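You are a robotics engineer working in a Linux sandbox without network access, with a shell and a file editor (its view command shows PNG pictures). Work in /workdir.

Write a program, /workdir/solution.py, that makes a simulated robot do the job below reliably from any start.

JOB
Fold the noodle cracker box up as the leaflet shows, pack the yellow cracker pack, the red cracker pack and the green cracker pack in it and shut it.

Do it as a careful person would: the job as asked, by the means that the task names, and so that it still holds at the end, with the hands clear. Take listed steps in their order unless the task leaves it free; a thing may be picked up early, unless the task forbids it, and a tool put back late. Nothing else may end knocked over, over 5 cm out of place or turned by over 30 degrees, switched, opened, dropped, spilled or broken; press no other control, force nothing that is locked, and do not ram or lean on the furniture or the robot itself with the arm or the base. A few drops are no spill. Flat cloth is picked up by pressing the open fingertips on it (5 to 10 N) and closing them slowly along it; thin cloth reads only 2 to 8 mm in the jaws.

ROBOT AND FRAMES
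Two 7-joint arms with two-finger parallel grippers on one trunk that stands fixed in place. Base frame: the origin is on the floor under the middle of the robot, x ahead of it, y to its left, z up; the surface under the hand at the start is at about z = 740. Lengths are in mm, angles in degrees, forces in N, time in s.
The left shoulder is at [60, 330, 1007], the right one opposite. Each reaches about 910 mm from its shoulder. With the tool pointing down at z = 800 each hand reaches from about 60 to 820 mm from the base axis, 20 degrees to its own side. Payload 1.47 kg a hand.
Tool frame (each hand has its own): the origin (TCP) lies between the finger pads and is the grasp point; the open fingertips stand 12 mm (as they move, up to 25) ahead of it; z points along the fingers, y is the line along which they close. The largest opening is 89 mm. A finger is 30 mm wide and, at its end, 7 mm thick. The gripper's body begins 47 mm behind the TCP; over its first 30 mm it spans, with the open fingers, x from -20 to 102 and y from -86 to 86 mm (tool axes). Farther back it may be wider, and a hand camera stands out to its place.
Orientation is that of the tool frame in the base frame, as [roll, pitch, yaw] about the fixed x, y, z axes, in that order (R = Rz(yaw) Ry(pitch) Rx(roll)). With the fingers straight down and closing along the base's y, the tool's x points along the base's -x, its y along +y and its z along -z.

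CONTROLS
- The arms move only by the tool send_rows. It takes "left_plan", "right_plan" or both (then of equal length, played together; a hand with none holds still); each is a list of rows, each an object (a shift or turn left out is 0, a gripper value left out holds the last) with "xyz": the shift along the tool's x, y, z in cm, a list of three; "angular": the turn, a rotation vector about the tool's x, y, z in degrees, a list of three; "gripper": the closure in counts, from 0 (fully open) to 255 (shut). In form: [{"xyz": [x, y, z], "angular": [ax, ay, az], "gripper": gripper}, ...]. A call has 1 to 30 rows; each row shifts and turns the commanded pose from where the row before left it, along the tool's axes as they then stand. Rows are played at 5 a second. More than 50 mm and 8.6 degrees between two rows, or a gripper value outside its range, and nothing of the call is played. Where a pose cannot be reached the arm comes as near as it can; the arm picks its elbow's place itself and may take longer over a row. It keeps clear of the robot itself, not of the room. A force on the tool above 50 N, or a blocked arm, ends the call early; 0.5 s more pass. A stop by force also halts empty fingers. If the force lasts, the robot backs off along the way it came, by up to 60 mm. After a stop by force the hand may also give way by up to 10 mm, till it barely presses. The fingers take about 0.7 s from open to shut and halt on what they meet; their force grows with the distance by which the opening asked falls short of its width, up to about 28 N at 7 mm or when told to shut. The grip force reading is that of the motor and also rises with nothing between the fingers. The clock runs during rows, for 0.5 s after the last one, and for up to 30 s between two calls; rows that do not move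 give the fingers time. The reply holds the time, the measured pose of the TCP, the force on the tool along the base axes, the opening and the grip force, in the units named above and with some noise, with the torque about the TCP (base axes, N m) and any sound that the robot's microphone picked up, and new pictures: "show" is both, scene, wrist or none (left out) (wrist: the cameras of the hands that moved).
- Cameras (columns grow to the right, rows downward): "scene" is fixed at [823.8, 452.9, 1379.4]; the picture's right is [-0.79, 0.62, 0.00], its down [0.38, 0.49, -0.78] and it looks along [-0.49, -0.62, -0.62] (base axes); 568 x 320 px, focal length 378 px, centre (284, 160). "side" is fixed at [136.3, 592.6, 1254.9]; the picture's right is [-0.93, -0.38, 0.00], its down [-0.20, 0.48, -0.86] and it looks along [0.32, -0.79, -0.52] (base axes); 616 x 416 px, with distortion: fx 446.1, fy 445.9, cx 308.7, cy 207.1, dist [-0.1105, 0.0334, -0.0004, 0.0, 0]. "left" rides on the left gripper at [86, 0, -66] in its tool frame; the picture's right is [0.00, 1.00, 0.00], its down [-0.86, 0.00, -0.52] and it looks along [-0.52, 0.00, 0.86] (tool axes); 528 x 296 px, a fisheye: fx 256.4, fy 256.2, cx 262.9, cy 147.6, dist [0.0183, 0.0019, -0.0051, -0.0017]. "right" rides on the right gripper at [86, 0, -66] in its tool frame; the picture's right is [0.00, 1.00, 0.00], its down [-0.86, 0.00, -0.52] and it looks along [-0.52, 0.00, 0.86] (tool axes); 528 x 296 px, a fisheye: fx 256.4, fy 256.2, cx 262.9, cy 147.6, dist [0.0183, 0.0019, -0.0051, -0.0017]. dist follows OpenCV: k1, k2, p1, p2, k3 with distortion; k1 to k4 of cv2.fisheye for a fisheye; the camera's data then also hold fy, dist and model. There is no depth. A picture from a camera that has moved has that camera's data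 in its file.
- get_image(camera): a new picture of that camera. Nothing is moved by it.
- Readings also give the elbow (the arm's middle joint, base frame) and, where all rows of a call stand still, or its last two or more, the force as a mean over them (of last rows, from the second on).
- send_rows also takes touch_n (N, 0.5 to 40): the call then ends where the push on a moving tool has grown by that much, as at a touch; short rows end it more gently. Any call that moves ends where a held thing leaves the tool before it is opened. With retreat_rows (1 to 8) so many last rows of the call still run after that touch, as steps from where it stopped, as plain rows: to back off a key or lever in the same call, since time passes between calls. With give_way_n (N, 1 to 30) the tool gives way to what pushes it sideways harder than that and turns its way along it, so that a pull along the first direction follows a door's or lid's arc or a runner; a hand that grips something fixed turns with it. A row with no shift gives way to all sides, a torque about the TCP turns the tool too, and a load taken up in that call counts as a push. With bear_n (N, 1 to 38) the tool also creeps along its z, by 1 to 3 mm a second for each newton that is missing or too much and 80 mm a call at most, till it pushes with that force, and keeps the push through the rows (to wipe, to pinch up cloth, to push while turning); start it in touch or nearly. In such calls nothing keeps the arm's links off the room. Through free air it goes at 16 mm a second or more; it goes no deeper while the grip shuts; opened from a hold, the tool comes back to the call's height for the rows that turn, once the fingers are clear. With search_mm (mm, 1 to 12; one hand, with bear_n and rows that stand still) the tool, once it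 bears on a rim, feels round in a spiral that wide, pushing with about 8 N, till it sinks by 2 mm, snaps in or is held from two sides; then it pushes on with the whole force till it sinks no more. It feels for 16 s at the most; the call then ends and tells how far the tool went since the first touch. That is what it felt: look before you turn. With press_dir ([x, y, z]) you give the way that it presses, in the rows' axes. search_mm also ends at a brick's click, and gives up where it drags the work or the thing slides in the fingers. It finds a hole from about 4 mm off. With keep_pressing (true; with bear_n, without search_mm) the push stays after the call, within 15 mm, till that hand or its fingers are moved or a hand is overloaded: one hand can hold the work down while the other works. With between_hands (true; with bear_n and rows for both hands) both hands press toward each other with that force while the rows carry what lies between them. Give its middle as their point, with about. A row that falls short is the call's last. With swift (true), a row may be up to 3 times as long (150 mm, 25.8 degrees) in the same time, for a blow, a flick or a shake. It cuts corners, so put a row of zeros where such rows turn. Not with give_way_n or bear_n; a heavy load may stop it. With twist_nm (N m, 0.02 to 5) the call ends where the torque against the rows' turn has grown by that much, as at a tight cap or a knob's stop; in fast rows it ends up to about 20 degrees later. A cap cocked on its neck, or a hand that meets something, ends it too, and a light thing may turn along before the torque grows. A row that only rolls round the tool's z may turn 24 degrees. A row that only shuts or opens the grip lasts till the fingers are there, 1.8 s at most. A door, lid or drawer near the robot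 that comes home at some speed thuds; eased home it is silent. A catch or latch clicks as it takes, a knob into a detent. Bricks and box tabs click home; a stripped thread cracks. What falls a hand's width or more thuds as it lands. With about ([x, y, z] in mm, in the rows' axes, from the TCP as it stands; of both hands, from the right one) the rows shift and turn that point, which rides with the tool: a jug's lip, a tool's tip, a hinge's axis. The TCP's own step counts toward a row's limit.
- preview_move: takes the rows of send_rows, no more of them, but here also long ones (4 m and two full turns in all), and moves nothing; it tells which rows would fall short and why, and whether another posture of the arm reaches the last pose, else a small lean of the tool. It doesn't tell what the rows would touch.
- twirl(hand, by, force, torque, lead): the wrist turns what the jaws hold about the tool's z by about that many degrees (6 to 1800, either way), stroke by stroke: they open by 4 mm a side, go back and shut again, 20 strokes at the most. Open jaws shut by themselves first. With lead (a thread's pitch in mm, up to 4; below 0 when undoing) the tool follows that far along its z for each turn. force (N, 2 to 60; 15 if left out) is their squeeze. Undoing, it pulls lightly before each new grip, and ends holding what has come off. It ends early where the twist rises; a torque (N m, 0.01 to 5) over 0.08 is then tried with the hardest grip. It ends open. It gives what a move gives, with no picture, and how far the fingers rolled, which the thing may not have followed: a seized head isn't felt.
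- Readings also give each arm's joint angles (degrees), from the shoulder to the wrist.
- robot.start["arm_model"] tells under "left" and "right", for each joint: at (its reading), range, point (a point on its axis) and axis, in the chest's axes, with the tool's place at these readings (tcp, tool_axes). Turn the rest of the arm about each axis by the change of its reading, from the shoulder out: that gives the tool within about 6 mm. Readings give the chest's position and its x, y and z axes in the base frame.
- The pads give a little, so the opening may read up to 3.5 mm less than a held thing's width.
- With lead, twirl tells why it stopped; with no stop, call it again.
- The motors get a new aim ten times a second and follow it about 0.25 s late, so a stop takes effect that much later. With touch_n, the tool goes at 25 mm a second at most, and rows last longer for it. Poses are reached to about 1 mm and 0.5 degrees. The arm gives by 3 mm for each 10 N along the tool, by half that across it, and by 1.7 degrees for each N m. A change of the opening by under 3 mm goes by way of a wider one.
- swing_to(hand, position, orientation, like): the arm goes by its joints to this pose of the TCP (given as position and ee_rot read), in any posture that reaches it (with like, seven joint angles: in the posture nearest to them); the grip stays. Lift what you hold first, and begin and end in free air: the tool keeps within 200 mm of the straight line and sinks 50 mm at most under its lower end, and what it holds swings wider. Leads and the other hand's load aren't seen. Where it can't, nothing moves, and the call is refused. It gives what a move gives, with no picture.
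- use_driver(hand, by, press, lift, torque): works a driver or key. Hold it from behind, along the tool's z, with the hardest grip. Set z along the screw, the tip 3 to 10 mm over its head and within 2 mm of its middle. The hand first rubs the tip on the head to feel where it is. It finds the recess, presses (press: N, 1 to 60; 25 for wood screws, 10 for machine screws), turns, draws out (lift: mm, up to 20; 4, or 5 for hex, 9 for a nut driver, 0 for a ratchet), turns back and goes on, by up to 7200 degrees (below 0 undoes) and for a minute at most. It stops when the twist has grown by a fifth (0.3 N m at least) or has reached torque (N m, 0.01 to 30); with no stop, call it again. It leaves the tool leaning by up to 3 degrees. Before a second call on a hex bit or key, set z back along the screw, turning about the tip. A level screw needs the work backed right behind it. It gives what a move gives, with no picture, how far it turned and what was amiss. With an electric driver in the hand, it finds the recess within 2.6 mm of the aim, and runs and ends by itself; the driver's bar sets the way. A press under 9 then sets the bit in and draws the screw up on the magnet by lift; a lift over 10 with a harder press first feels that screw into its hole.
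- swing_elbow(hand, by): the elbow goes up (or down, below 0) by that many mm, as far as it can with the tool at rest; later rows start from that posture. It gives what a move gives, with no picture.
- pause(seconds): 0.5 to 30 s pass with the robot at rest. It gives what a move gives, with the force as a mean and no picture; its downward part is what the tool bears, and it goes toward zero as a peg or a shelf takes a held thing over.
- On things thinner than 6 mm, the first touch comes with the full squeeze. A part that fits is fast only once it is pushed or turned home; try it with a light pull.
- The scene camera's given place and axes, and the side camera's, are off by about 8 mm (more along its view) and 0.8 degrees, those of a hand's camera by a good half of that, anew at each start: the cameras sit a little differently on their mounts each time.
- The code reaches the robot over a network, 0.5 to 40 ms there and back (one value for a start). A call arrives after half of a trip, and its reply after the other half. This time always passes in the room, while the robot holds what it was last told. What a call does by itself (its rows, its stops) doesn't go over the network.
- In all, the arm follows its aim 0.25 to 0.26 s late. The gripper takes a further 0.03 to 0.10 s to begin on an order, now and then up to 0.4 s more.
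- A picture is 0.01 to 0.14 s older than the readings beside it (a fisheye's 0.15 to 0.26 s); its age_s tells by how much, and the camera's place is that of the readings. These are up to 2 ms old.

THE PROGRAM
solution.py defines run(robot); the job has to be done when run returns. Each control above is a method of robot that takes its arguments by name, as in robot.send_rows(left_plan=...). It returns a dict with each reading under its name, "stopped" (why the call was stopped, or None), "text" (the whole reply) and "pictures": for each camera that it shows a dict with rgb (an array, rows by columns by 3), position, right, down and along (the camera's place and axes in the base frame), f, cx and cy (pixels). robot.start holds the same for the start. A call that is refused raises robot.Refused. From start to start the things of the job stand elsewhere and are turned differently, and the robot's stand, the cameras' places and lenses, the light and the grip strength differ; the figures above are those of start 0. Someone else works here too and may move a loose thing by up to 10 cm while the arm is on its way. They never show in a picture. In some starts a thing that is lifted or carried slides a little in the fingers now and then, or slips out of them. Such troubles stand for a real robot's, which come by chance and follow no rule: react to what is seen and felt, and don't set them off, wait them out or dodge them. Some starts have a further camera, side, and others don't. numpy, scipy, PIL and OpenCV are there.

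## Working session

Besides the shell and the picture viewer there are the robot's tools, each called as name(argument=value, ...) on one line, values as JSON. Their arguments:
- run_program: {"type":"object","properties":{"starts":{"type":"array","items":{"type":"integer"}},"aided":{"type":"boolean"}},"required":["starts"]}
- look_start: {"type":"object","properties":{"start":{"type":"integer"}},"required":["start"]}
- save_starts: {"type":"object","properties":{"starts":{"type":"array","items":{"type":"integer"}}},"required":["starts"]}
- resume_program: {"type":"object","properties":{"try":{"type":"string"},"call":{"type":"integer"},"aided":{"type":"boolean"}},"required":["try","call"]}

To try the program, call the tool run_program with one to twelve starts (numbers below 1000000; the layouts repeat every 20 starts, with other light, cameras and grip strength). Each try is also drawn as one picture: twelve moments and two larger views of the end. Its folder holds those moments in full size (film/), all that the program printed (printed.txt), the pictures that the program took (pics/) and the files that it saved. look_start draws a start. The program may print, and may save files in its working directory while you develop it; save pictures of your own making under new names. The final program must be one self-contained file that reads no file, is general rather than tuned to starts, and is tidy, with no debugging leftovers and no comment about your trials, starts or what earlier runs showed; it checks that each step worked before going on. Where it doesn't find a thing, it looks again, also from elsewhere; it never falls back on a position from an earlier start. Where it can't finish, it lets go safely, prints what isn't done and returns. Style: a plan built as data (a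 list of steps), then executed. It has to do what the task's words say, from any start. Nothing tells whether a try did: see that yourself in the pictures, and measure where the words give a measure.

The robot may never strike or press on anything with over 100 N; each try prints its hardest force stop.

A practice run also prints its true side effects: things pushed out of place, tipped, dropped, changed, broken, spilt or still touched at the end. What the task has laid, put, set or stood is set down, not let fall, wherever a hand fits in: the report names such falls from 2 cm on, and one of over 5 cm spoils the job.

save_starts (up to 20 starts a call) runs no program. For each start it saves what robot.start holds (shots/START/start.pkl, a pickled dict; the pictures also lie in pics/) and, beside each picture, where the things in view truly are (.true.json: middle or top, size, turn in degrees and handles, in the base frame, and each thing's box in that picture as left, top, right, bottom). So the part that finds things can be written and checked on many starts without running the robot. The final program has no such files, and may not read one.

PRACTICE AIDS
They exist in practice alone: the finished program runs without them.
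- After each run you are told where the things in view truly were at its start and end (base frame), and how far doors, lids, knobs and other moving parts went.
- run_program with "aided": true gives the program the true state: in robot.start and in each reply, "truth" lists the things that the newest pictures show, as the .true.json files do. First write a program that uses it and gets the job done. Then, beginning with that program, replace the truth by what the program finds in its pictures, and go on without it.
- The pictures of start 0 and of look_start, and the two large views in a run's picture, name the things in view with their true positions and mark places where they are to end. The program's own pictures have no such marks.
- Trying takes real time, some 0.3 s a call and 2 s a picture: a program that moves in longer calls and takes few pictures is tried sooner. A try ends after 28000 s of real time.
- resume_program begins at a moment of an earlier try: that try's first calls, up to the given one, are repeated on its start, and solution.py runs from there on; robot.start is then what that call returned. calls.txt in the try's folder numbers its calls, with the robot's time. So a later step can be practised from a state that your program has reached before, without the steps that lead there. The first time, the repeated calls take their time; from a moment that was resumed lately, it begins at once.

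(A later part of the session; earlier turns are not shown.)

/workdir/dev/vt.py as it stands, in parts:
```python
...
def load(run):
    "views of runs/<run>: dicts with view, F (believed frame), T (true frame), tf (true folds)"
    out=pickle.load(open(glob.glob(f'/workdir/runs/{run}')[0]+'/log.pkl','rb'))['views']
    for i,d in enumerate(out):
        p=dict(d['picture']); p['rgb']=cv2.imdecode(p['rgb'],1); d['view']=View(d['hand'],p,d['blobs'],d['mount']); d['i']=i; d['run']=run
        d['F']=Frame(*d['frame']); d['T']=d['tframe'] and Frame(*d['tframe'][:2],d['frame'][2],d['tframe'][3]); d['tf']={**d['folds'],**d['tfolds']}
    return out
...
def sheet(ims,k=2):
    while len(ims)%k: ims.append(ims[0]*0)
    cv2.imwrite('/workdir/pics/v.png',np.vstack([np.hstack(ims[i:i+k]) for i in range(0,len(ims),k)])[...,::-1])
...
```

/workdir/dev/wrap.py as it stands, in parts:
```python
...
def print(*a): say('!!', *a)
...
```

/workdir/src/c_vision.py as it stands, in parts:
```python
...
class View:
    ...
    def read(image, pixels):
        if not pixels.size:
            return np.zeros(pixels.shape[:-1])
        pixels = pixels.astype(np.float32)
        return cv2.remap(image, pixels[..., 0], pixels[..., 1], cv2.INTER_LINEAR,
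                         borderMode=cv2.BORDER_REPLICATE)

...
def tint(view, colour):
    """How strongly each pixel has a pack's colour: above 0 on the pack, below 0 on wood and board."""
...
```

```bash
cd /workdir && cat src/a_geom.py src/b_model.py src/g_plan.py dev/wrap.py
```

```text
"""Fold a FEFCO 0426 box from its flat blank, pack three cracker packs and shut it.

Lengths are in mm, angles in degrees, forces in N.  Most places are given in
the box frame: origin under the middle of the floor panel, on the table; Y
toward the front wall, X toward the far side wall, Z up.
"""
import re
from collections import namedtuple

import cv2
import numpy as np
from scipy.spatial.transform import Rotation


class Trouble(Exception):
    """A step did not work."""


# --------------------------------------------------------------- geometry

def vec(*values):
    return np.array(values, float)


X, Y, Z = np.eye(3)


def unit(v):
    return v / np.maximum(np.linalg.norm(v, axis=-1, keepdims=True), 1e-9)


def sin(a):
    return np.sin(np.radians(a))


def cos(a):
    return np.cos(np.radians(a))


def wrap(a, period=360):
    return (a + period / 2) % period - period / 2


def bearing(v):
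    return np.degrees(np.arctan2(v[1], v[0]))


def turn(rotvec):
    return Rotation.from_rotvec(rotvec, degrees=True).as_matrix()


def rotvec(matrix):
    return Rotation.from_matrix(matrix).as_rotvec(degrees=True)


def ori(camera, lean=(0, 0)):
    """Fingers down, the hand's camera toward this azimuth, its body leaning this way."""
    return turn([-lean[1], lean[0], 0]) @ turn(Z * camera) @ np.diag([1., -1, -1])


def azimuth_and_lean(axes):
    """The inverse of ori."""
    up = -axes[:, 2]
    lean = unit(up[:2]) * np.degrees(np.arccos(min(up[2], 1)))
    return bearing(turn([-lean[1], lean[0], 0]).T @ axes[:, 0]), lean


class Frame:
    """A place on the table with a heading."""

    def __init__(self, x, y, z, heading):
        self.origin, self.heading, self.axes = vec(x, y, z), heading, turn(Z * heading)

    def to_base(self, points):
        return self.origin + np.asarray(points, float) @ self.axes.T

    def from_base(self, points):
        return (np.asarray(points, float) - self.origin) @ self.axes

    def moved(self, dx, dy, dz, turned):
        return Frame(*(self.origin + (dx, dy, dz)), self.heading + turned)

    def gap(self, other):
        """How far a point of the box may lie from its place in the other frame."""
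        turned = np.radians(abs(wrap(self.heading - other.heading)))
        return np.linalg.norm((self.origin - other.origin)[:2]) + 130 * turned


# --------------------------------------------------------------- the box

CARD = 3.0                      # thickness of the board
SIDE_X, FRONT_Y = 101.5, 86.5   # the floor's creases
WALL = 48.3                     # height of the sides, the front and the back wall
TOP_Y, INNER_Y = 134.8, 141.9   # the creases of the wall top
INNER = 46.3                    # height of the inner wall, without its tabs
EAR_Y = 83.3                    # the creases of the ears
LID_X, LID_Y, FLAP_Y = 97.0, -134.8, -297.7
WING, FLAP = 40.4, 40.7
PACK = vec(125, 52, 20)
PACK_COLOURS = ('yellow', 'red', 'green')

Panel = namedtuple('Panel', 'parent crease out outline')


def strip(half_width, y0, y1):
    return [(-half_width, y0), (half_width, y0), (half_width, y1), (-half_width, y1)]


def make_panels():
    """Each panel of the flat blank: a point on its crease, the way out from it, its outline."""
    panels = {
        'floor': Panel(None, None, None, strip(SIDE_X, -FRONT_Y, FRONT_Y)),
        'front wall': Panel('floor', Y * FRONT_Y, Y, strip(SIDE_X, FRONT_Y, TOP_Y)),
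        'wall top': Panel('front wall', Y * TOP_Y, Y, strip(98.8, TOP_Y, INNER_Y)),
        'inner wall': Panel('wall top', Y * INNER_Y, Y,
                            [(-98.8, INNER_Y), (98.8, INNER_Y),
                             (96.2, INNER_Y + INNER), (-96.2, INNER_Y + INNER)]),
        'back wall': Panel('floor', -Y * FRONT_Y, -Y, strip(SIDE_X, LID_Y, -FRONT_Y)),
        'lid': Panel('back wall', Y * LID_Y, -Y, strip(LID_X, FLAP_Y, LID_Y)),
        'flap': Panel('lid', Y * FLAP_Y, -Y,
                      [(-93, FLAP_Y), (93, FLAP_Y), (82, FLAP_Y - FLAP), (-82, FLAP_Y - FLAP)]),
    }
    rim = SIDE_X + WALL
    wing = [(0, 6), (10.5, 9.5), (21, 18), (32.5, 33.5), (WING, 49.5), (WING, 142), (0, 157.3)]
    shapes = [
        ('side', 'floor', (SIDE_X, 0), (1, 0),
         [(SIDE_X, -EAR_Y), (rim, -EAR_Y), (rim, EAR_Y), (SIDE_X, EAR_Y)]),
        ('front ear', '{} side', (0, EAR_Y), (0, 1),
         [(105, EAR_Y), (rim, EAR_Y), (147, 126.5), (136.5, 143.2), (105, 143.2)]),
        ('back ear', '{} side', (0, -EAR_Y), (0, -1),
         [(105, -EAR_Y), (rim, -EAR_Y), (146.7, -122), (137.5, -139.3), (105, -139.3)]),
        ('wing', 'lid', (LID_X, 0), (1, 0), [(LID_X + d, LID_Y - s) for d, s in wing]),
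    ]
    for which, sign in (('near', -1), ('far', 1)):
        for name, parent, crease, out, outline in shapes:
            panels[f'{which} {name}'] = Panel(
                parent.format(which), vec(sign * crease[0], crease[1], 0),
                vec(sign * out[0], out[1], 0), [(sign * x, y) for x, y in outline])
    return panels


PANELS = make_panels()


def place_panels(folds):
    """Where each panel's middle plane lies in the box frame, as axes and offset."""
    placed = {}
    for name, panel in PANELS.items():
        if panel.parent is None:
            placed[name] = np.eye(3), Z * CARD / 2
        else:
            axes, offset = placed[panel.parent]
            fold = turn(np.cross(panel.out, Z) * folds[name])
            placed[name] = axes @ fold, offset + axes @ (panel.crease - fold @ panel.crease)
    return placed


def borders(name):
    """The straight borders of a panel: start, end and outward normal."""
    corners = np.array([(x, y, 0.) for x, y in PANELS[name].outline])
    starts, ends = corners, np.roll(corners, -1, axis=0)
    normals = unit(np.cross(ends - starts, Z))
    normals *= np.sign(np.sum(normals * (starts - corners.mean(0)), axis=1))[:, None]
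    return starts, ends, normals


BORDERS = {name: borders(name) for name in PANELS}


def sample_borders(spacing):
    """Points along all borders: panel number, place, outward normal, whether it is a cut edge."""
    rows = []
    for number, name in enumerate(PANELS):
        creases = [p for n, p in PANELS.items() if p.parent and name in (n, p.parent)]
        for start, end, normal in zip(*BORDERS[name]):
            cut = not any(abs(normal @ p.out) > 0.999 and abs((start - p.crease) @ p.out) < 0.1
                          for p in creases)
            count = max(1, int(np.linalg.norm(end - start) / spacing))
            rows += [(number, start + (end - start) * (i + 0.5) / count, normal, cut)
                     for i in range(count)]
    return [np.array(column) for column in zip(*rows)]


EDGE_SPACING = 6
EDGE_PANEL, EDGE_POINT, EDGE_NORMAL, EDGE_CUT = sample_borders(EDGE_SPACING)
EDGE_TANGENT = np.cross(Z, EDGE_NORMAL)


def board_depth(placed, eye, points):
    """How far along each ray from the eye through a point the board is first met (1: at it)."""
    nearest = np.full(len(points), np.inf)
    for name, (axes, offset) in placed.items():
        start, rays = (eye - offset) @ axes, (points - eye) @ axes
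        corners, _, normals = BORDERS[name]
        normals = np.vstack([normals, Z, -Z])
        limits = np.r_[np.sum(corners * normals[:-2], axis=1), CARD / 2, CARD / 2] - normals @ start
        rates = rays @ normals.T + 1e-9
        enters = np.where(rates < 0, limits / rates, 0).max(axis=1)
        leaves = np.where(rates > 0, limits / rates, np.inf).min(axis=1)
        nearest = np.where(enters < leaves, np.minimum(nearest, enters), nearest)
    return nearest


# --------------------------------------------------------------- the plan

PLAN = [
    ('find the blank and the packs', Job.survey),
    ('slide the blank to where both hands reach it', Job.place_blank),
    ('calibrate the hand cameras', Job.calibrate),
    ('fold up the near side', Job.fold_panel, 'near side'),
    ('fold up the far side', Job.fold_panel, 'far side'),
    ('turn in the far front ear', Job.fold_ear, 'far front ear'),
    ('turn in the near front ear', Job.fold_ear, 'near front ear'),
    ('crease the inner wall', Job.fold_panel, 'inner wall'),
    ('raise the front wall', Job.raise_front_wall),
    ('fold the inner wall over the ears and lock its tabs', Job.lock_front_wall),
    ('move the box to where both hands reach the lid', Job.make_room_for_lid),
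    ('turn in the near back ear', Job.fold_ear, 'near back ear'),
    ('turn in the far back ear', Job.fold_ear, 'far back ear'),
    ('crease the far wing', Job.fold_panel, 'far wing'),
    ('crease the near wing', Job.fold_panel, 'near wing'),
    ('crease the flap', Job.fold_panel, 'flap'),
    ('raise the back wall and the lid', Job.raise_back_wall),
    ('pack the yellow pack', Job.put_pack, 'yellow', -40),
    ('pack the red pack', Job.put_pack, 'red', 40),
    ('make room between them', Job.spread_packs, 'yellow', 'red'),
    ('pack the green pack', Job.put_pack, 'green', 0),
    ('move the box to where both hands reach the wings', Job.bring_box_forward),
    ('shut the lid with its wings and flap inside', Job.shut_lid),
    ('press the front wall firm', Job.firm_front_wall),
]
ATTEMPTS = 4


def attempt(job, goal, action, *arguments):
    """Do one step; after a trouble, let go, find the box again and start the step anew."""
    for tries in range(ATTEMPTS):
        try:
            if tries and job.station:
                job.clear_hands()
                job.find_box('left', down(30, 80, 190, 0, 60))
            if job.station and job.arms.frame.gap(job.station) > 30:
                job.move_box()
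            action(job, *arguments)
            return True
        except Trouble as trouble:
            print(f'Could not {goal}: {trouble}.')
    return False


def run(robot):
    job, steps = Job(robot), list(PLAN)
    while steps and attempt(job, *steps[0]):
        steps.pop(0)
    try:
        job.let_go()
    except Trouble as trouble:
        print(f'Could not raise the hands: {trouble}.')
    print('Not done: ' + '; '.join(step[0] for step in steps) if steps else 'The box is packed and shut.')

# ======================= development wrapper =======================
import pickle, sys, traceback, time
np.set_printoptions(suppress=True, precision=1, linewidth=250)
_LOG = open('log.txt', 'a')
def say(*a): _LOG.write(' '.join(map(str, a)) + '\n'); _LOG.flush()
_TN = {'right side':'near side','left side':'far side','right front ear':'near front ear','left front ear':'far front ear','front wall':'front wall','wall top':'wall top','inner wall':'inner wall','right back ear':'near back ear','left back ear':'far back ear','back wall':'back wall','lid':'lid','right lid wing':'near wing','left lid wing':'far wing','lid flap':'flap'}
_SH = dict(zip(_TN.values(), 'NS FS NFE FFE FW WT IW NBE FBE BW LID NW FWG FL'.split()))
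class _D: n = 0; clock = 0; folds = {}; fresh = set(); frame = None; packs = {}; tilt = 0; views = []; job = None; states = {}; hist = []
def _take(rep):
    _D.clock = rep.get('clock', _D.clock); _D.fresh = set()
    for t in rep.get('truth') or []:
        n = t['name'].replace('noodle cracker box ', '')
        if n in _TN and 'now' in t: _D.folds[_TN[n]] = t['now']; _D.fresh.add(_TN[n])
        if t['name'] == 'noodle cracker box': _D.frame = Frame(*t['centre'][:2], 740, t['yaw'] % 360 - 180); _D.tilt = t['tilt']
        if t['name'].endswith('cracker pack'): _D.packs[t['name'].split()[0]] = (Frame(*t['centre'][:2], t['centre'][2] - 10, t['yaw']), t['tilt'])
def _where():
    f = [s for s in traceback.extract_stack() if s.name not in ('move','go','reach','call','rise','grip','travel','pause','_where','send','<lambda>','both','view','_view','_find_box','press')]
    return f"{f[-1].name[:11]}:{f[-1].lineno}"
def _truth(a):
    if not _D.frame: return ''
    return f" box{a.frame.from_base(_D.frame.origin)[:2]}{wrap(_D.frame.heading - a.frame.heading):.0f}" + (f"/{_D.tilt}" if _D.tilt else '') + ' ' + ' '.join(f"{_SH[k]}{'=' if k in _D.fresh else '?'}{_D.folds[k]:.0f}" for k in _SH if abs(_D.folds.get(k, 0)) > 0.6 and not (_D.job.locked and k in LOCKED_FRONT and k != 'wall top'))
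_call = Arms.call
def call(self, control, **kw):
    _call(self, control, **kw); _D.n += 1; r = self.reply; _take(r)
    hs = [h for h in HANDS if h + '_plan' in kw or kw.get('hand') == h] or HANDS
    line = f"{_D.n:3d} {_D.clock:4.0f} {_where():16s}" + ''.join(f" {h[0].upper()}{self.actual(h).tip} F{self.force(h)} w{self.width(h):.0f}" for h in hs) + _truth(self)
    for h in hs:
        q = np.array(r[h + '_joint angles']); m = np.minimum(q - [-175,-116,-175,-3,-175,-95,-175], [175,118,175,181,175,178,175] - q)
        if m.min() < 4: line += f' {h[0]}j{m.argmin() + 1}={q[m.argmin()]}'
        if control == 'swing_elbow' or (q[1] < -44 and abs(q[2]) < 90) or abs(q[5]) < 9: line += f' {h[0]}q{q[:6].round().astype(int)}'
    for k in r:
        if 'out of reach' in k and control != 'swing_elbow': line += ' REACH ' + k[:5] + str(r[k])[:90]
    if r.get('stopped'): line += ' STOP' + r['stopped'][10:70]
    if r.get('heard'): line += ' HEARD ' + r['heard']
    if r['right_elbow'][1] < -490 or r['left_elbow'][1] > 520: line += f" ELBOW {r['left_elbow'][1]:.0f} {r['right_elbow'][1]:.0f}"
    if control == 'swing_elbow' and 'ELBOW' not in line: return
    say(line)
Arms.call = call
_view0 = Arms.view
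class _R:
    def __init__(s, r): s.r = r; s.start = r.start; s.Refused = r.Refused
    def __getattr__(s, k): return getattr(s.r, k)
    def get_image(s, **kw):
        rep = s.r.get_image(**kw); _D.n += 1; _take(rep); return rep
def _view(self, hand, mount):
    v = _view0(self, hand, mount); j = _D.job
    p = dict(v.picture); p['rgb'] = cv2.imencode('.png', np.asarray(p['rgb']))[1]
    T = lambda f: f and (*f.origin, f.heading)
    _D.views.append(dict(n=_D.n, where=_where(), hand=hand, picture=p, blobs=v.blobs, mount=mount, frame=T(self.frame), folds=dict(j.folds), loose=sorted(j.loose), tframe=T(_D.frame), tfolds=dict(_D.folds), fresh=set(_D.fresh), tpacks={c: (T(f), t) for c, (f, t) in _D.packs.items()}, packs={c: T(f) for c, f in j.packs.items()}))
    return v
Arms.view = _view
_measure = measure_box
def measure_box(view, frame, folds, loose, unsure):
    t0 = time.time(); fit = _measure(view, frame, folds, loose, unsure); _D.views[-1]['unsure'] = unsure
    try: return _judge(view, frame, fit, loose, unsure, t0)
    except Exception: say('!! wrapper', traceback.format_exc()); return fit
def _judge(view, frame, fit, loose, unsure, t0):
    line = f"  V{len(_D.views) - 1} {view.hand[0]} share {fit.share:.2f} n{fit.count} {time.time() - t0:.1f}s"
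    bad = False
    if _D.frame:
        e = _D.frame.from_base(fit.frame.origin)[:2]; a = wrap(fit.frame.heading - _D.frame.heading); line += f" err{e}{a:.1f}"
        bad = np.abs(e).max() > (5 if view.calibrated else 14) or abs(a) > 2.5 or fit.share <= 0.5
    for name in loose:
        if name in unsure or name in ('back wall', 'lid') or (name.endswith(' side') and 'front wall' in unsure):
            t = _D.folds.get(name) if name in _D.fresh else None
            off = t is not None and abs(t - fit.folds[name]) > (12 if name == 'inner wall' else 7); bad |= off
            line += f" {_SH[name]}{'*' * (name in unsure)}{fit.folds[name]:.0f}" + (f"({t:.0f})" if t is not None else '') + '!' * bool(off)
    say(line + ' BAD' * bool(bad))
    if bad and CRUTCH:
        return Fit(Frame(*_D.frame.origin[:2], frame.origin[2], _D.frame.heading), {**fit.folds, **{k: _D.folds[k] for k in _D.fresh}}, 1, 100)
    return fit
_fit_pack = fit_pack; _depth = [0]
_find_pack = find_pack
def _pack_line(tag, colour, f, extra=''):
    t = _D.packs.get(colour)
    say(f"  V{len(_D.views) - 1} {tag} {colour} " + ('none' if not f else f"at{_D.job.arms.frame.from_base(f.origin)}" + (f" err{t[0].from_base(f.origin)}{wrap(f.heading - t[0].heading, 180):.1f} tilt{t[1]}" if t else '')) + extra)
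def find_pack(view, colour, middle, reach):
    _depth[0] += 1; f = _find_pack(view, colour, middle, reach); _depth[0] -= 1
    if not f or reach > 200: _pack_line('find', colour, f)
    return f
def fit_pack(view, colour, frame):
    f, s = _fit_pack(view, colour, frame)
    if not _depth[0]: _pack_line('fit', colour, f, f' share {s:.2f}')
    return f, s
def _state(j):
    T = lambda f: f and (*f.origin, f.heading)
    return dict(mounts=j.mounts, folds=dict(j.folds), loose=set(j.loose), station=T(j.station), holding=j.holding and tuple(j.holding) if isinstance(j.holding, tuple) else j.holding, locked=j.locked, headroom=j.headroom, packs={c: T(f) for c, f in j.packs.items()}, frame=T(j.arms.frame), aim={h: tuple(p) for h, p in j.arms.aim.items()}, pos=j.arms.reply['left_position'], q=j.arms.reply['right_joint angles'], n=_D.n, tfolds=dict(_D.folds))
def _restore(j, s):
    F = lambda t: t and Frame(*t)
    j.mounts, j.folds, j.loose, j.station, j.locked, j.headroom = s['mounts'], s['folds'], s['loose'], F(s['station']), s['locked'], s['headroom']
    j.holding = Hold(*s['holding']) if isinstance(s['holding'], tuple) else s['holding']
    j.packs = {c: F(t) for c, t in s['packs'].items()}; j.arms.frame = F(s['frame']); j.arms.aim = {h: Pose(*p) for h, p in s['aim'].items()}; _D.n = s['n']; _D.folds.update(s['tfolds'])
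def _save(): pickle.dump(dict(views=_D.views, states=_D.states), open('log.pkl', 'wb'))
_init = Job.__init__
def _job_init(self, robot):
    _init(self, _R(robot)); _D.job = self; _take(robot.start)
    if robot.start['clock'] > 1:
        import glob
        best = min(((np.abs(np.subtract(s['pos'], robot.start['left_position'])).sum() + np.abs(np.subtract(s['q'], robot.start['right_joint angles'])).sum(), k, i, s)
                    for i, f in enumerate(sorted(glob.glob(f'/workdir/runs/{RESUME}*/log.pkl'))) for k, s in pickle.load(open(f, 'rb'))['states'].items() if abs(s['clock'] - robot.start['clock']) < 8), key=lambda t: t[:3])
        _restore(self, best[3]); _take(robot.start); say('resumed at step', best[1], 'mismatch', best[0])
        PLAN[:] = [s for s in PLAN if _ALL.index(s) >= best[1]]
Job.__init__ = _job_init
_ALL = list(PLAN); PLAN[:] = PLAN[:LAST + 1]
_attempt = attempt
def attempt(job, goal, *rest):
    k = [s[0] for s in _ALL].index(goal); _D.states[k] = dict(_state(job), clock=_D.clock); _save()
    say(f"## {k} {goal} call {_D.n} t {_D.clock:.0f} frame {job.arms.frame.origin} {job.arms.frame.heading:.1f}" + _truth(job.arms))
    return _attempt(job, goal, *rest)
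_print = print
def print(*a): say('!!', *a)
_run = run
def run(robot):
    try: _run(robot)
    except Exception: say('!! CRASH', traceback.format_exc())
    try:
        j = _D.job; _D.states[LAST + 1] = dict(_state(j), clock=_D.clock); _save()
        say('## end', f'{_D.clock:.0f}', _truth(j.arms), {c: (j.arms.frame.from_base(f.origin), t) for c, (f, t) in _D.packs.items()}, 'mounts', j.mounts)
    except Exception: say('!! CRASH', traceback.format_exc())
```

```bash
cd /workdir && cat src/d_arms.py src/e_hinge.py; cat dev/vt.py; ls runs/053_start22 runs/053_start22/pics | head -40
```

```text
# --------------------------------------------------------------- the arms

HANDS = ('left', 'right')
OTHER = {'left': 'right', 'right': 'left'}
SHOULDER = {'left': vec(60, 330, 0), 'right': vec(60, -330, 0)}
TABLE = 740

Pose = namedtuple('Pose', 'tip axes width')     # tip: midway between the fingertips


def down(x, y, z, camera, width=0, lean=(0, 0)):
    return Pose(vec(x, y, z), ori(camera, lean), width)


def shifted(pose, shift):
    return pose._replace(tip=pose.tip + shift)


def at_height(pose, height):
    return pose._replace(tip=vec(*pose.tip[:2], height))


def pad_pose(point, axes, width, facing):
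    """The pose in which the finger whose pad faces this way ends at the point."""
    across = axes[:, 1] * np.sign(axes[:, 1] @ facing)
    return Pose(point + across * width / 2, axes, width)


def finger_length(width):
    """How far the fingertips stand ahead of the TCP."""
    return np.sqrt(55 ** 2 - (width / 2 - 8.5) ** 2) - 29.8


def tcp(pose):
    return pose.tip - pose.axes[:, 2] * finger_length(pose.width)


def outward(hand, pose):
    """The bearing of the wrist from the shoulder; the camera cannot turn through its opposite."""
    return bearing(pose.tip - pose.axes[:, 2] * 270 - SHOULDER[hand])


def coordinates(hand, pose):
    """A pose as numbers between which the hand can go straight."""
    camera, lean = azimuth_and_lean(pose.axes)
    middle = outward(hand, pose)
    return np.r_[pose.tip, middle + wrap(camera - middle), pose.width, lean]


def stretched(hand, pose):
    """The pose, leaned where a raised hand would swing the upper arm out behind the shoulder."""
    least = np.interp(pose.tip[2] - TABLE, (45, 60, 100, 180, 240), (212, 228, 260, 290, 300))
    wrist = (pose.tip - pose.axes[:, 2] * 270 - SHOULDER[hand]) * (1, 1, 0)
    lean = np.degrees(max(least - np.linalg.norm(wrist), 0) / 270)
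    return pose._replace(axes=turn(np.cross(Z, unit(wrist)) * lean) @ pose.axes)


def rows_at_once(goals):
    """How many rows to send in one call; long turns in the air are split, as they swing the elbows."""
    spins = np.cumsum([max(abs(rotvec(a[hand].axes.T @ b[hand].axes)[2]) * (b[hand].tip[2] > TABLE + 90)
                           for hand in b) for a, b in zip(goals, goals[1:])])
    return min(30, len(spins), int(np.searchsorted(spins, 60)) + 1)


def rows_through(poses, asked):
    """Rows from pose to pose, and the opening last asked for.

    The opening changes in steps, since a small change would go by way of a wider one.
    """
    rows = []
    for before, after in zip(poses, poses[1:]):
        rows.append({'xyz': (before.axes.T @ (tcp(after) - tcp(before)) / 10).tolist(),
                     'angular': rotvec(before.axes.T @ after.axes).tolist()})
        if abs(after.width - asked) > 3.2 and not 0.01 < abs(after.width - poses[-1].width) <= 3.2:
            asked = after.width
            rows[-1]['gripper'] = int(np.clip(round((88.7 - asked) / 0.348), 0, 255))
    return rows, asked


class Arms:
    """Moves the hands.  It takes and gives poses and forces in its frame, which is the box's."""

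    def __init__(self, robot):
        self.robot, self.reply, self.heard = robot, robot.start, ''
        self.frame = Frame(0, 0, TABLE, 0)
        self.aim = {hand: self.measured(hand, self.width(hand)) for hand in HANDS}
        self.asked = dict.fromkeys(HANDS, np.inf)

    def call(self, control, **arguments):
        try:
            self.reply = getattr(self.robot, control)(**arguments)
        except self.robot.Refused as refusal:
            raise Trouble(f'the robot refused a move: {refusal}') from None
        self.heard += self.reply.get('heard') or ''

    def to_base(self, pose):
        return Pose(self.frame.to_base(pose.tip), self.frame.axes @ pose.axes, pose.width)

    def from_base(self, pose):
        return Pose(self.frame.from_base(pose.tip), self.frame.axes.T @ pose.axes, pose.width)

    def width(self, hand):
        return self.reply[f'{hand}_grip_width']

    def measured(self, hand, width):
        axes = Rotation.from_euler('xyz', self.reply[f'{hand}_ee_rot'], degrees=True).as_matrix()
        return Pose(self.reply[f'{hand}_position'] + axes[:, 2] * finger_length(width), axes, width)

    def actual(self, hand):
        return self.from_base(self.measured(hand, self.width(hand)))

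    def aimed(self, hand):
        return self.from_base(self.aim[hand])

    def force(self, hand):
        return self.reply.get(f'{hand}_mean force', self.reply[f'{hand}_wrist_force']) @ self.frame.axes

    def pressing(self, hand):
        return f'{hand}_still pressing with' in self.reply

    def resync(self, *hands):
        """Take the measured pose as the one from which the next rows start."""
        for hand in hands:
            self.aim[hand] = self.measured(hand, self.aim[hand].width)

    def subdivide(self, goals, step, sweep):
        last, poses = self.aim, []
        for goal in goals:
            ends = {hand: (coordinates(hand, last[hand]), coordinates(hand, goal[hand])) for hand in goal}
            rows = max(max(np.linalg.norm(b[:3] - a[:3]) / step,
                           (abs(b[3] - a[3]) + np.linalg.norm(b[5:] - a[5:])) / sweep)
                       for a, b in ends.values())
            count = max(1, int(np.ceil(rows - 1e-3)))
            for part in np.arange(1, count + 1) / count:
                between = {hand: a + (b - a) * part for hand, (a, b) in ends.items()}
                poses.append({hand: down(*c[:5], c[5:]) for hand, c in between.items()})
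            last = goal
        return poses

    def move(self, ways, step=40, sweep=8, settle=0, touch=None, carrying=False):
        """Take each hand through its poses, all in step; False if a touch ended the move."""
        goals = [dict(zip(ways, map(self.to_base, poses))) for poses in zip(*ways.values())]
        goals += goals[-1:] * settle
        for _ in range(20):
            for _ in range(2):
                goals = self.subdivide([{hand: stretched(hand, goal[hand]) for hand in ways}
                                        for goal in goals], step, sweep)
            plans, count = {}, rows_at_once([self.aim] + goals)
            for hand in ways:
                plans[f'{hand}_plan'], self.asked[hand] = rows_through(
                    [self.aim[hand]] + [goal[hand] for goal in goals[:count]], self.asked[hand])
            self.call('send_rows', **plans, **({'touch_n': touch} if touch else {}))
            stop = self.reply['stopped'] or ''
            row = re.search(r'row (\d+)', stop)
            played = min(int(row.group(1)), count) if row else count
            self.aim.update(goals[played - 1])
            short = any('out of reach' in key for key in self.reply)
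            if stop or short:
                self.resync(*ways)
                self.asked.update(dict.fromkeys(ways, np.inf))
            if 'as was asked' in stop:
                return False
            if short or stop and (carrying or 'held thing' not in stop):
                raise Trouble(stop or 'a pose is out of reach')
            for hand in ways:
                self.raise_elbow(hand)
            goals = goals[played - bool(stop):]
            if not goals:
                return True
        raise Trouble('a move does not come to its end')

    def go(self, hand, *poses, **options):
        return self.move({hand: poses}, **options)

    def reach(self, hand, *poses, **options):
        """Go through free air, and correct what the last pose is off by."""
        self.go(hand, *poses, settle=1, **options)
        self.resync(hand)
        self.go(hand, poses[-1])

    def rise(self, hand, height):
        pose = self.aimed(hand)
        if pose.tip[2] < height - 5:
            self.go(hand, at_height(pose, height))
            self.resync(hand)

    def travel(self, hand, goal, height, settle=0):
        """Rise to this height, cross over, and come down at the goal."""
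        self.rise(hand, height)
        over = [at_height(goal, height)] if goal.tip[2] < height else []
        self.go(hand, *over, goal, settle=settle)
        self.resync(hand)

    def grip(self, hand, width, settle=2):
        self.go(hand, self.aimed(hand)._replace(width=width), settle=settle)

    def swing(self, hand, pose, joints):
        self.grip(hand, pose.width, settle=0)
        pose = self.to_base(pose)
        angles = Rotation.from_matrix(pose.axes).as_euler('xyz', degrees=True)
        self.call('swing_to', hand=hand, position=tcp(pose).tolist(), orientation=angles.tolist(),
                  like=joints)
        self.resync(hand)

    def raise_elbow(self, hand):
        """Bring an elbow that has drifted sideways back over its arm, away from the walls."""
        across = outward(hand, self.aim[hand]) + 90 * np.sign(SHOULDER[hand][1])
        aside = (self.reply[f'{hand}_elbow'] - SHOULDER[hand]) @ vec(cos(across), sin(across), 0)
        if self.aim[hand].tip[2] > TABLE + 90 and not -130 < aside < 60:
            self.call('swing_elbow', hand=hand, by=300)

    def keep_pressing(self, hand, force):
        """Press straight down and stay so; the arm is drawn in by what the load bends it out."""
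        pose = self.aim[hand]
        inward = -unit((pose.tip - SHOULDER[hand]) * (1, 1, 0))
        draw = {'xyz': (pose.axes.T @ inward * force * 0.0028).tolist()}
        self.call('send_rows', **{f'{hand}_plan': [{}] * 2 + [draw] * 5 + [{}] * 3},
                  bear_n=force, keep_pressing=True, press_dir=(-pose.axes[2]).tolist())
        self.resync(hand)

    def pause(self, seconds):
        if seconds:
            self.call('pause', seconds=seconds)

    def view(self, hand, mount):
        """A picture from this hand's camera, with balls that cover what the hands hide."""
        picture = self.robot.get_image(camera=hand)['pictures'][hand]
        blobs = []
        for which in HANDS:
            pose = self.measured(which, self.width(which))
            balls = [((0, sign * (pose.width / 2 + y), -z), radius) for sign in (1, -1)
                     for y, z, radius in ((4, 8, 18), (8, 28, 22), (12, 55, 28))]
            balls.append(((0, 0, -98), 45))
            if which != hand:
                balls += [((86, 0, -103), 42), ((0, 0, -163), 65), ((0, 0, -243), 75), ((0, 0, -323), 90)]
            blobs += [(pose.tip + pose.axes @ centre, radius) for centre, radius in balls]
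        return View(hand, picture, blobs, mount)

# --------------------------------------------------------------- lifting a flat panel

Hold = namedtuple('Hold', 'hand x y camera lean')
Lift = namedtuple('Lift', 'hold camera along length push overfold width seconds rest least')

FLOOR_HOLD = Hold('right', 15, -58, -90, (0, -12))

# Board springs back to about half of its fold, so each panel is folded well past its place.
# The wings alone are left springy: their push on the sides is what keeps the lid shut.
# The pushes on the edge are those at the start and the top of the first lift, and in the second;
# a hard push makes the inner wall fold at its own crease, not at that of the wall top.
LIFTS = {
    'near side': Lift(Hold('left', 55, 68, 70, (10, 8)), -90, 33, WALL, (12, 12, 7), 157, 30, 5, 91, 80),
    'far side': Lift(Hold('right', -50, -5, -90, (-3, -14)), 90, 33, WALL, (12, 12, 7), 157, 30, 5, 91, 80),
    'inner wall': Lift(FLOOR_HOLD, 0, 0, INNER, (13, 21, 13), 150, 70, 1.5, 77, 55),
    'far wing': Lift(Hold('left', -30, -175, 80, (0, 12)), -90, -205, WING, (15, 15, 7), 106, 40, 0, 52, 42),
    'near wing': Lift(Hold('left', 30, -175, 80, (0, 12)), -90, -205, WING, (15, 15, 7), 106, 40, 0, 52, 42),
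    'flap': Lift(Hold('left', 0, -185, 80, (0, 12)), 0, 0, FLAP, (15, 15, 7), 172, 40, 4, 100, 88),
}


class Hinge:
    """A crease that lies on the table, and the finger pad that folds the panel beyond it."""

    def __init__(self, arms, name):
        self.arms, self.lift, self.out = arms, LIFTS[name], PANELS[name].out
        self.hand, self.length = OTHER[self.lift.hold.hand], self.lift.length
        self.point = PANELS[name].crease + abs(np.cross(Z, self.out)) * self.lift.along

    def pose(self, reach, height, width=70):
        axes = ori(self.lift.camera, 4.5 * self.out[:2])
        return pad_pose(self.point + self.out * reach + Z * height, axes, width, -self.out)

    def pad(self):
        """The reach and the height at which the end of the pad truly is."""
        pose = self.arms.actual(self.hand)
        end = pad_pose(pose.tip, pose.axes, pose.width, self.out).tip - self.point
        return end @ self.out, end[2]

    def push(self):
        return self.arms.force(self.hand) @ self.out

    def catch_edge(self, edge, height, force):
        """Push the pad against the panel's cut edge; gives the reach and the height aimed at."""
        arms, hand = self.arms, self.hand
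        arms.reach(hand, self.pose(edge + 7, height + 25), self.pose(edge + 7, height + 2.7), step=25)
        arms.reach(hand, self.pose(edge + 5, height), step=3)
        sag = -0.25 * cos(outward(hand, arms.aim[hand]) - arms.frame.heading - bearing(self.out))
        reach, level = edge - 4, 2 * height - self.pad()[1] + 3 * sag
        for _ in range(5):
            arms.go(hand, self.pose(reach, level), step=3)
            if self.push() > force - 2:
                break
            more = min(4, (force - self.push()) / 1.8)
            reach, level = reach - more, level + sag * more + np.clip(height - self.pad()[1], 0, 0.8)
        return reach, level

    def pry(self):
        """Break the crease: the pad lifts the edge by friction; gives the angle it falls back to."""
        length, reached = self.length, 0
        reach, level = self.catch_edge(length, 0.3, self.lift.push[0] + 1)
        bite, force = length - reach, self.push()
        for angles in ((3, 6), (10, 14, 18), (22, 26, 30), (35, 39, 44)):
            wanted = np.interp(angles[-1], (4, 24), self.lift.push[:2])
            more, way = np.clip((wanted - force) / 1.3, -2, 5), []
            for t in angles:
                bite += more / len(angles)
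                sunk = max(bite - 4, 0) * 0.7 * sin(max(t - 14, 0))
                way.append(self.pose((length - bite) * cos(t), level + length * sin(t) - sunk))
            self.arms.go(self.hand, *way, step=5)
            if self.push() < 2.5:
                break
            reached = angles[-1]
            force = self.arms.force(self.hand) @ (self.out * cos(reached) + Z * sin(reached))
        self.arms.go(self.hand, self.pose(length - 6, 36), self.pose(length + 10, 36))
        return max(0, reached / 2 - 7)

    def stand_up(self, angle):
        """Push the panel upright from this angle, with the end of the pad well under its edge."""
        length, bite = self.length, 0
        edge, level = length * cos(angle), max(1.5, length * sin(angle) - 12)
        if angle < 35:
            reach, level = self.catch_edge(edge + 2, level, self.lift.push[2])
            bite = (self.pad()[0] - reach) / cos(angle)
            self.point = self.point + self.out * np.clip(self.pad()[0] - edge, -8, 8)
        else:
            self.arms.reach(self.hand, self.pose(edge + 16, 75), self.pose(edge + 16, level), step=25)
        way = [self.pose((length - bite) * cos(t) + 1.5 * sin(t),
                         min(level + (length - 0.5 * bite) * (sin(t) - sin(angle)), length - 11))
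               for t in (17, 25, 33, 42, 52, 63, 75, 88) if t > min(angle + 4, 80)]
        self.arms.go(self.hand, *way, step=6)
        if angle < 35 and self.push() < 2:
            raise Trouble('the panel slipped off the finger')

    def fold_over(self):
        """Press the upright panel over, keep it there, and let it come back."""
        arms, hand, lift = self.arms, self.hand, self.lift

        def on_face(t, deeper=0):
            radius = self.length - 9
            return self.pose(radius * cos(t) + 1.5 * sin(t),
                             1.5 + radius * sin(t) - 1.5 * cos(t) - deeper, lift.width)

        way = [on_face(t) for t in (110, 125, 140) if t < lift.overfold - 5]
        if way:
            arms.go(hand, *way, step=6)
        arms.go(hand, on_face(lift.overfold), step=3 if way else 6)
        deeper = 0
        for _ in range(2 if lift.seconds else 0):
            lag = self.pad()[1] - 1.5 - (self.length - 9) * sin(lift.overfold) + 1.5 * cos(lift.overfold)
            if lag < 1 or arms.force(hand)[2] > 22:
                break
            deeper += min(lag, 5)
            arms.go(hand, on_face(lift.overfold, deeper), step=2)
        arms.pause(lift.seconds)
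        height = self.length - 7
        arms.go(hand, *way[::-2], self.pose(0, height, 50), self.pose(30, height, 60),
                self.pose(35, 75, 60), step=15)
import sys,pickle,glob,time
exec(''.join(open('/workdir/src/'+f).read() for f in ('a_geom.py','b_model.py','c_vision.py')))
np.set_printoptions(suppress=True,precision=2,linewidth=200)
def load(run):
    "views of runs/<run>: dicts with view, F (believed frame), T (true frame), tf (true folds)"
    out=pickle.load(open(glob.glob(f'/workdir/runs/{run}')[0]+'/log.pkl','rb'))['views']
    for i,d in enumerate(out):
        p=dict(d['picture']); p['rgb']=cv2.imdecode(p['rgb'],1); d['view']=View(d['hand'],p,d['blobs'],d['mount']); d['i']=i; d['run']=run
        d['F']=Frame(*d['frame']); d['T']=d['tframe'] and Frame(*d['tframe'][:2],d['frame'][2],d['tframe'][3]); d['tf']={**d['folds'],**d['tfolds']}
    return out
def draw(v,fr,folds,sc=1.5,text='',dots=True):
    im=cv2.resize(v.picture['rgb'],None,fx=sc,fy=sc,interpolation=cv2.INTER_CUBIC)
    e=match_edges(v,fr,folds,2.5)
    for p,o,k,u in zip(e.pixels,e.offsets,e.found,e.outer) if dots else (): cv2.circle(im,tuple(int(round(a*4)) for a in (p+0.5)*sc-0.5),5,((0,255,0) if u else (0,200,255)) if abs(o)<1.5 and k else (255,0,0) if u else (255,0,255),-1,cv2.LINE_AA,2)
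    cv2.putText(im,text,(5,18),0,0.6,(0,255,255),2)
    return im
def sheet(ims,k=2):
    while len(ims)%k: ims.append(ims[0]*0)
    cv2.imwrite('/workdir/pics/v.png',np.vstack([np.hstack(ims[i:i+k]) for i in range(0,len(ims),k)])[...,::-1])
def show(*items,sc=1.4,k=2,dots=True):
    ims=[]; C={}
    for run,i in items:
        d=C.setdefault(run,None) or load(run); C[run]=d; d=d[i]
        f=fit_box([d['view']],d['T'],d['tf'],{},reaches=(4,2.5,2.5))
        ims.append(draw(d['view'],f.frame,d['tf'],sc,f'{run} V{i}',dots))
    sheet(ims,k)
runs/053_start22:
calls.txt
film
film.png
log.pkl
log.txt
pics
printed.txt
solution.py

runs/053_start22/pics:
000_left.json
000_left.png
000_right.json
000_right.png
000_scene.json
000_scene.png
000_side.json
000_side.png
007_left.json
007_left.png
010_left.json
010_left.png
015_left.json
015_left.png
018_left.json
018_left.png
025_left.json
025_left.png
027_left.json
027_left.png
032_left.json
032_left.png
036_left.json
036_left.png
043_left.json
043_left.png
045_left.json
045_left.png
050_left.json
```

```bash
cd /workdir && cat > /tmp/t.py <<'E'
exec(open('/workdir/dev/vt.py').read())
d=load('053_start22')
ims=[]
for i in range(4):
    v=d[i]['view']; ims.append(cv2.resize(v.picture['rgb'],None,fx=1.3,fy=1.3))
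    t=tint(v,'yellow'); ims.append(cv2.resize(np.uint8(np.dstack([np.clip(t*3,0,255),np.clip(t*3,0,255),np.clip(-t*3,0,255)])),None,fx=1.3,fy=1.3))
sheet(ims)
E
python3 /tmp/t.py; grep -n -A25 '^## 17' runs/053_start33/log.txt | cut -c1-200
```

```text
462:## 17 pack the yellow pack call 459 t 634 frame [ 400.3 -107.4  740. ] 5.6 box[-1.4 -0.5]0 WT=76 NBE=88 FBE?87 BW=33 LID=20 NW=50 FWG=52 FL=99
463-460  640 clear_hands:1042 L[  0.6 129.2 240.8] F[-0.3  0.4  0.6] w0 R[ -20.5 -220.3  239.1] F[ 0.5  0.1 -0.7] w0 box[-1.4 -0.5]0 WT=76 NBE=88 FBE?87 BW=33 LID=20 NW=50 FWG=52 FL=99
464-461  643 clear_hands:1042 L[  0.5 129.2 240.6] F[-0.2 -0.4 -0.6] w0 R[ -20.  -220.1  239.3] F[-0.1  0.7 -0.2] w0 box[-1.4 -0.5]0 WT=76 NBE=88 FBE?87 BW=33 LID=20 NW=50 FWG=52 FL=99
465-462  645 clear_hands:1042 L[  0.6 129.1 240.6] F[-0.6  0.4  0.4] w0 R[ -19.7 -220.7  238.4] F[-0.5 -0.6 -0.3] w0 box[-1.4 -0.5]0 WT=76 NBE=88 FBE?87 BW=33 LID=20 NW=50 FWG=52 FL=99
466-463  647 clear_hands:1042 L[  0.5 129.1 240.6] F[ 0.3  0.1 -1. ] w0 R[ -20.2 -220.4  238.8] F[-0.  -0.5  0.9] w0 box[-1.4 -0.5]0 WT=76 NBE=88 FBE?87 BW=33 LID=20 NW=50 FWG=52 FL=99
467-464  648 find_box:961     L[ 29.5 109.6 136.1] F[-0.  -0.4  0.1] w62 box[-1.4 -0.5]0 WT=76 NBE?88 FBE?87 BW?33 LID=20 NW=50 FWG=52 FL=99
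468-  V47 l share 0.97 n249 0.2s err[-0.5  0.4]0.0 BW32 LID20(20)
469-466  651 pick_pack:1402   L[ -7.3 167.2 135.4] F[0.5 0.1 0.3] w62 box[ 0.5 -0.4]-0 WT=76 NBE?88 FBE?87 BW?33 LID=20 NW=50 FWG=52 FL=99
470-467  652 pick_pack:1402   L[-27.3 194.6 134. ] F[-0.5 -0.1 -0.1] w62 box[ 0.5 -0.4]-0 WT=76 NBE?88 FBE?87 BW?33 LID=20 NW=50 FWG=52 FL=99
471-  V48 fit yellow at[-27.9 194.1   0. ] err[1.5 0.5 0. ]0.4 tilt0 share 0.98
472-469  654 pick_pack:1402   L[-26.9 195.   56.2] F[-0.   0.5 -0.6] w62 box[ 0.5 -0.4]-0 WT=76 NBE?88 FBE?87 BW?33 LID=20 NW=50 FWG=52 FL=99
473-  V49 fit yellow at[-28.1 194.7   0. ] err[2.  0.8 0. ]-0.1 tilt0 share 0.80
474-471  655 pick_pack:1412   L[-27.7 195.1  30.2] F[ 0.3 -0.2  0.6] w62 box[ 0.5 -0.4]-0 WT=76 NBE?88 FBE?87 BW?33 LID=20 NW=50 FWG?52 FL=99
475-472  655 pick_pack:1412   L[-28.6 193.9  31.7] F[ 0.8 -0.6  0.1] w62 box[ 0.5 -0.4]-0 WT=76 NBE?88 FBE?87 BW?33 LID=20 NW=50 FWG?52 FL=99
476-473  657 lower:1033       L[-27.3 194.2  12.3] F[ 0.5 -1.1  0.6] w62 box[ 0.5 -0.4]-0 WT=76 NBE?88 FBE?87 BW?33 LID=20 NW=50 FWG?52 FL=99 STOP row 1 (left hand): the force on the tool changed by a
477-!! Could not pack the yellow pack: the fingers do not fit over the yellow pack.
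478-474  659 withdraw:1015    L[-29.5 192.9 239.5] F[ 0.4  0.4 -0.7] w62 box[ 0.5 -0.4]-0 WT=76 NBE?88 FBE?87 BW=33 LID=20 NW=50 FWG=52 FL=99
479-475  661 clear_hands:1042 L[  1.  130.1 238. ] F[ 0.9 -0.3 -0.3] w0 R[ -19.9 -220.5  240.2] F[0.8 1.4 0.7] w0 box[ 0.5 -0.4]-0 WT=76 NBE=88 FBE?87 BW=33 LID=20 NW=50 FWG=52 FL=99
480-476  663 clear_hands:1042 L[  1.4 130.9 237.7] F[-0.5  0.5 -0.1] w0 R[ -19.8 -220.4  240.2] F[-0.4 -0.3 -0.7] w0 box[ 0.5 -0.4]-0 WT=76 NBE=88 FBE?87 BW=33 LID=20 NW=50 FWG=52 FL=99
481-477  664 find_box:961     L[ 29.8  81.1 189.8] F[0.  0.4 0. ] w60 box[ 0.5 -0.4]-0 WT=76 NBE?88 FBE?87 BW?33 LID=20 NW=50 FWG=52 FL=99
482-  V50 l share 0.91 n224 0.2s err[-0.8  0.9]0.1 BW32 LID21(20)
483-479  665 withdraw:1015    L[ 30.4  82.  241.5] F[ 0.4 -0.3 -0.2] w60 box[ 0.8 -0.9]-0 WT=76 NBE?88 FBE?87 BW=33 LID=20 NW=50 FWG=52 FL=99
484-480  666 clear_hands:1042 L[  1.6 127.6 240. ] F[ 0.2  0.4 -1.9] w0 R[ -20.6 -219.7  240.2] F[-0.6 -0.9  1.2] w0 box[ 0.8 -0.9]-0 WT=76 NBE=88 FBE?87 BW=33 LID=20 NW=50 FWG=52 FL=99
485-481  668 find_box:961     L[ 29.7 109.3 134.7] F[ 0.9 -0.2  0.6] w62 box[ 0.8 -0.9]-0 WT=76 NBE?88 FBE?87 BW?33 LID=20 NW=50 FWG=52 FL=99
486-  V51 l share 0.97 n250 0.3s err[-0.9  1.2]0.0 BW32 LID20(20)
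487-483  670 pick_pack:1402   L[-12.2 169.4 135.4] F[ 0.1  0.1 -0.1] w62 box[ 0.9 -1.2]-0 WT=76 NBE?88 FBE?87 BW?33 LID=20 NW=50 FWG=52 FL=99
```

View /workdir/pics/v.png

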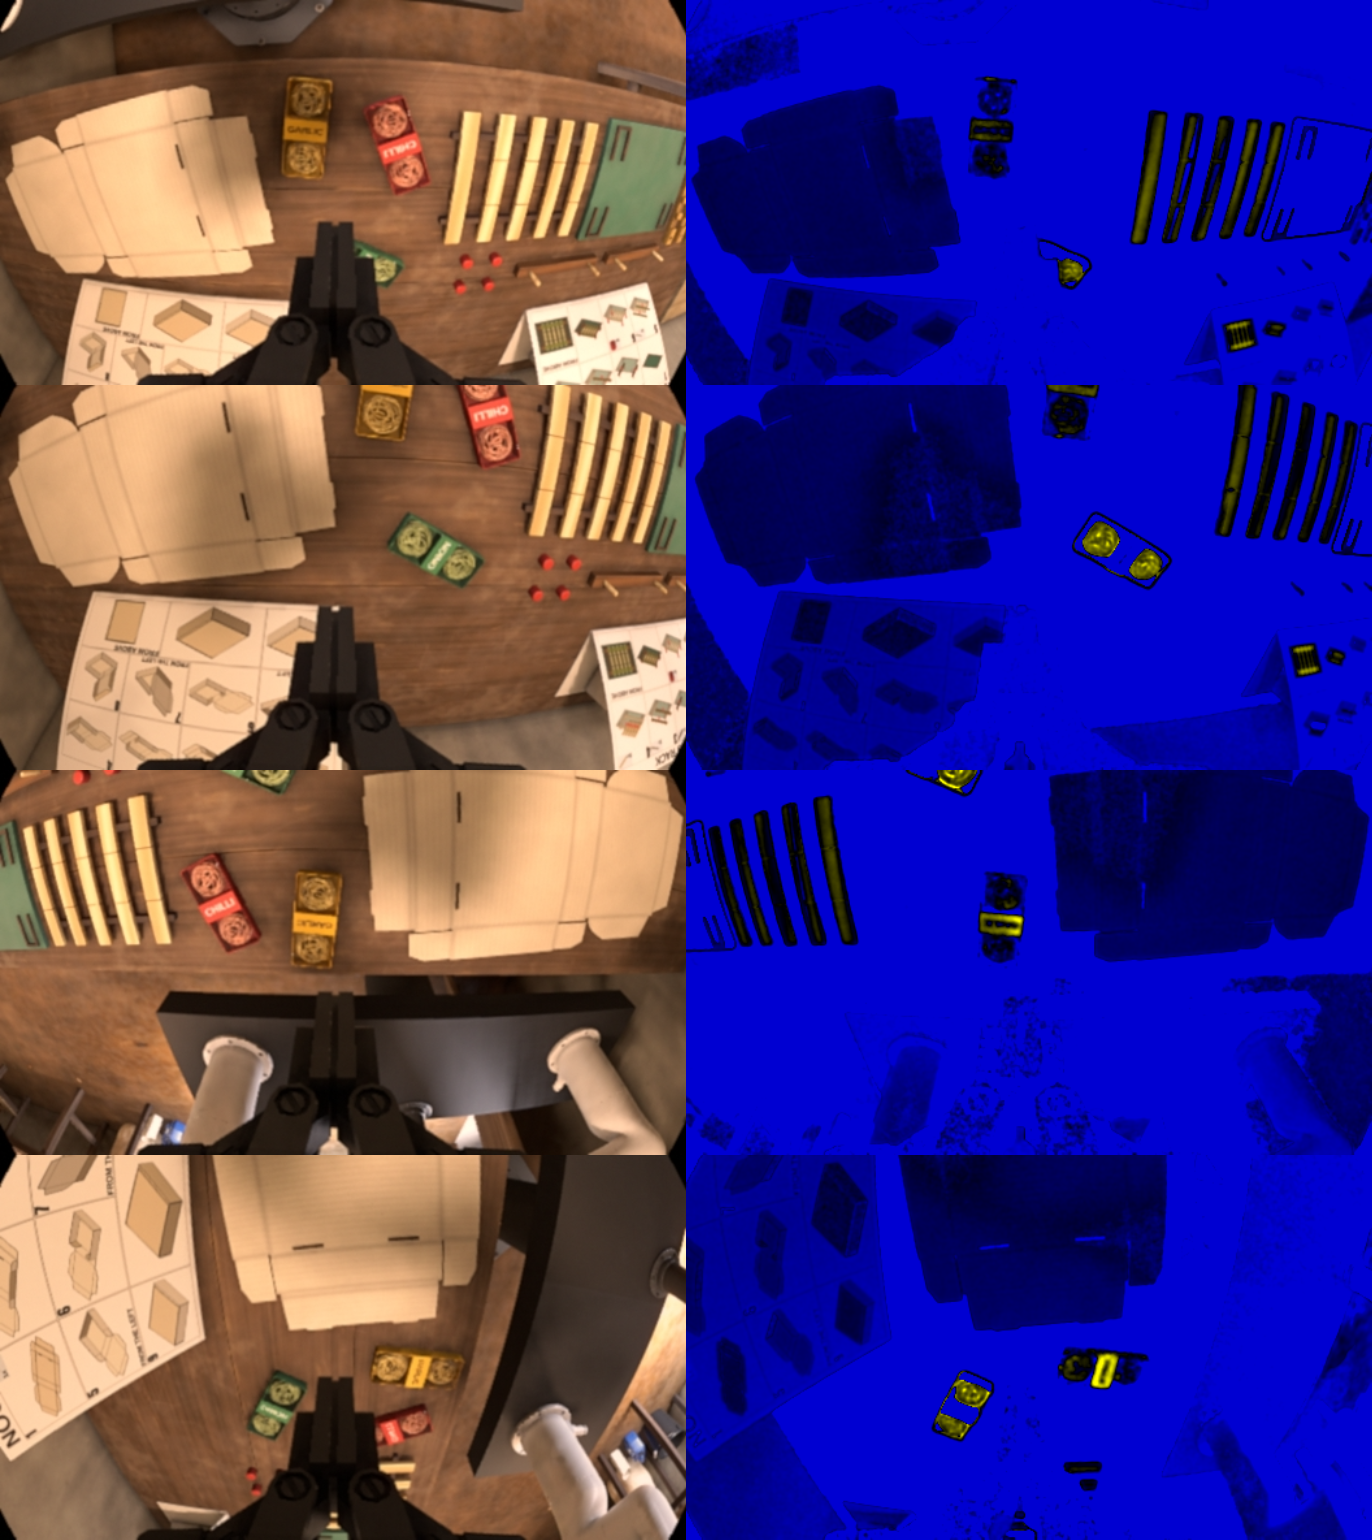

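```bash
cd /workdir && cat > /tmp/t.py <<'E'
exec(open('/workdir/dev/vt.py').read())
d=load('053_start33')
ims=[]
for i in (0,47,48,49):
    v=d[i]['view']; ims.append(cv2.resize(v.picture['rgb'],None,fx=1.3,fy=1.3))
sheet(ims)
print(d[49]['tpacks'], d[49]['tframe'])
E
python3 /tmp/t.py; grep -n '^47[2-4]' runs/053_start33/calls.txt | cut -c1-900; ls shots | head -50
```

```text
{'yellow': ((np.float64(351.0), np.float64(81.0), np.float64(740.0), 90.0), 0), 'red': ((np.float64(474.0), np.float64(85.0), np.float64(740.0), -102.0), 0), 'green': ((np.float64(282.0), np.float64(88.0), np.float64(740.0), -91.0), 0)} (np.float64(399.0), np.float64(-108.0), np.float64(740.0), 6.0)
472:472 655.4 s send_rows
473:473 657.1 s send_rows
474:474 658.8 s send_rows
0
1
10
11
12
13
14
15
16
17
18
19
2
3
4
5
6
7
8
9
```

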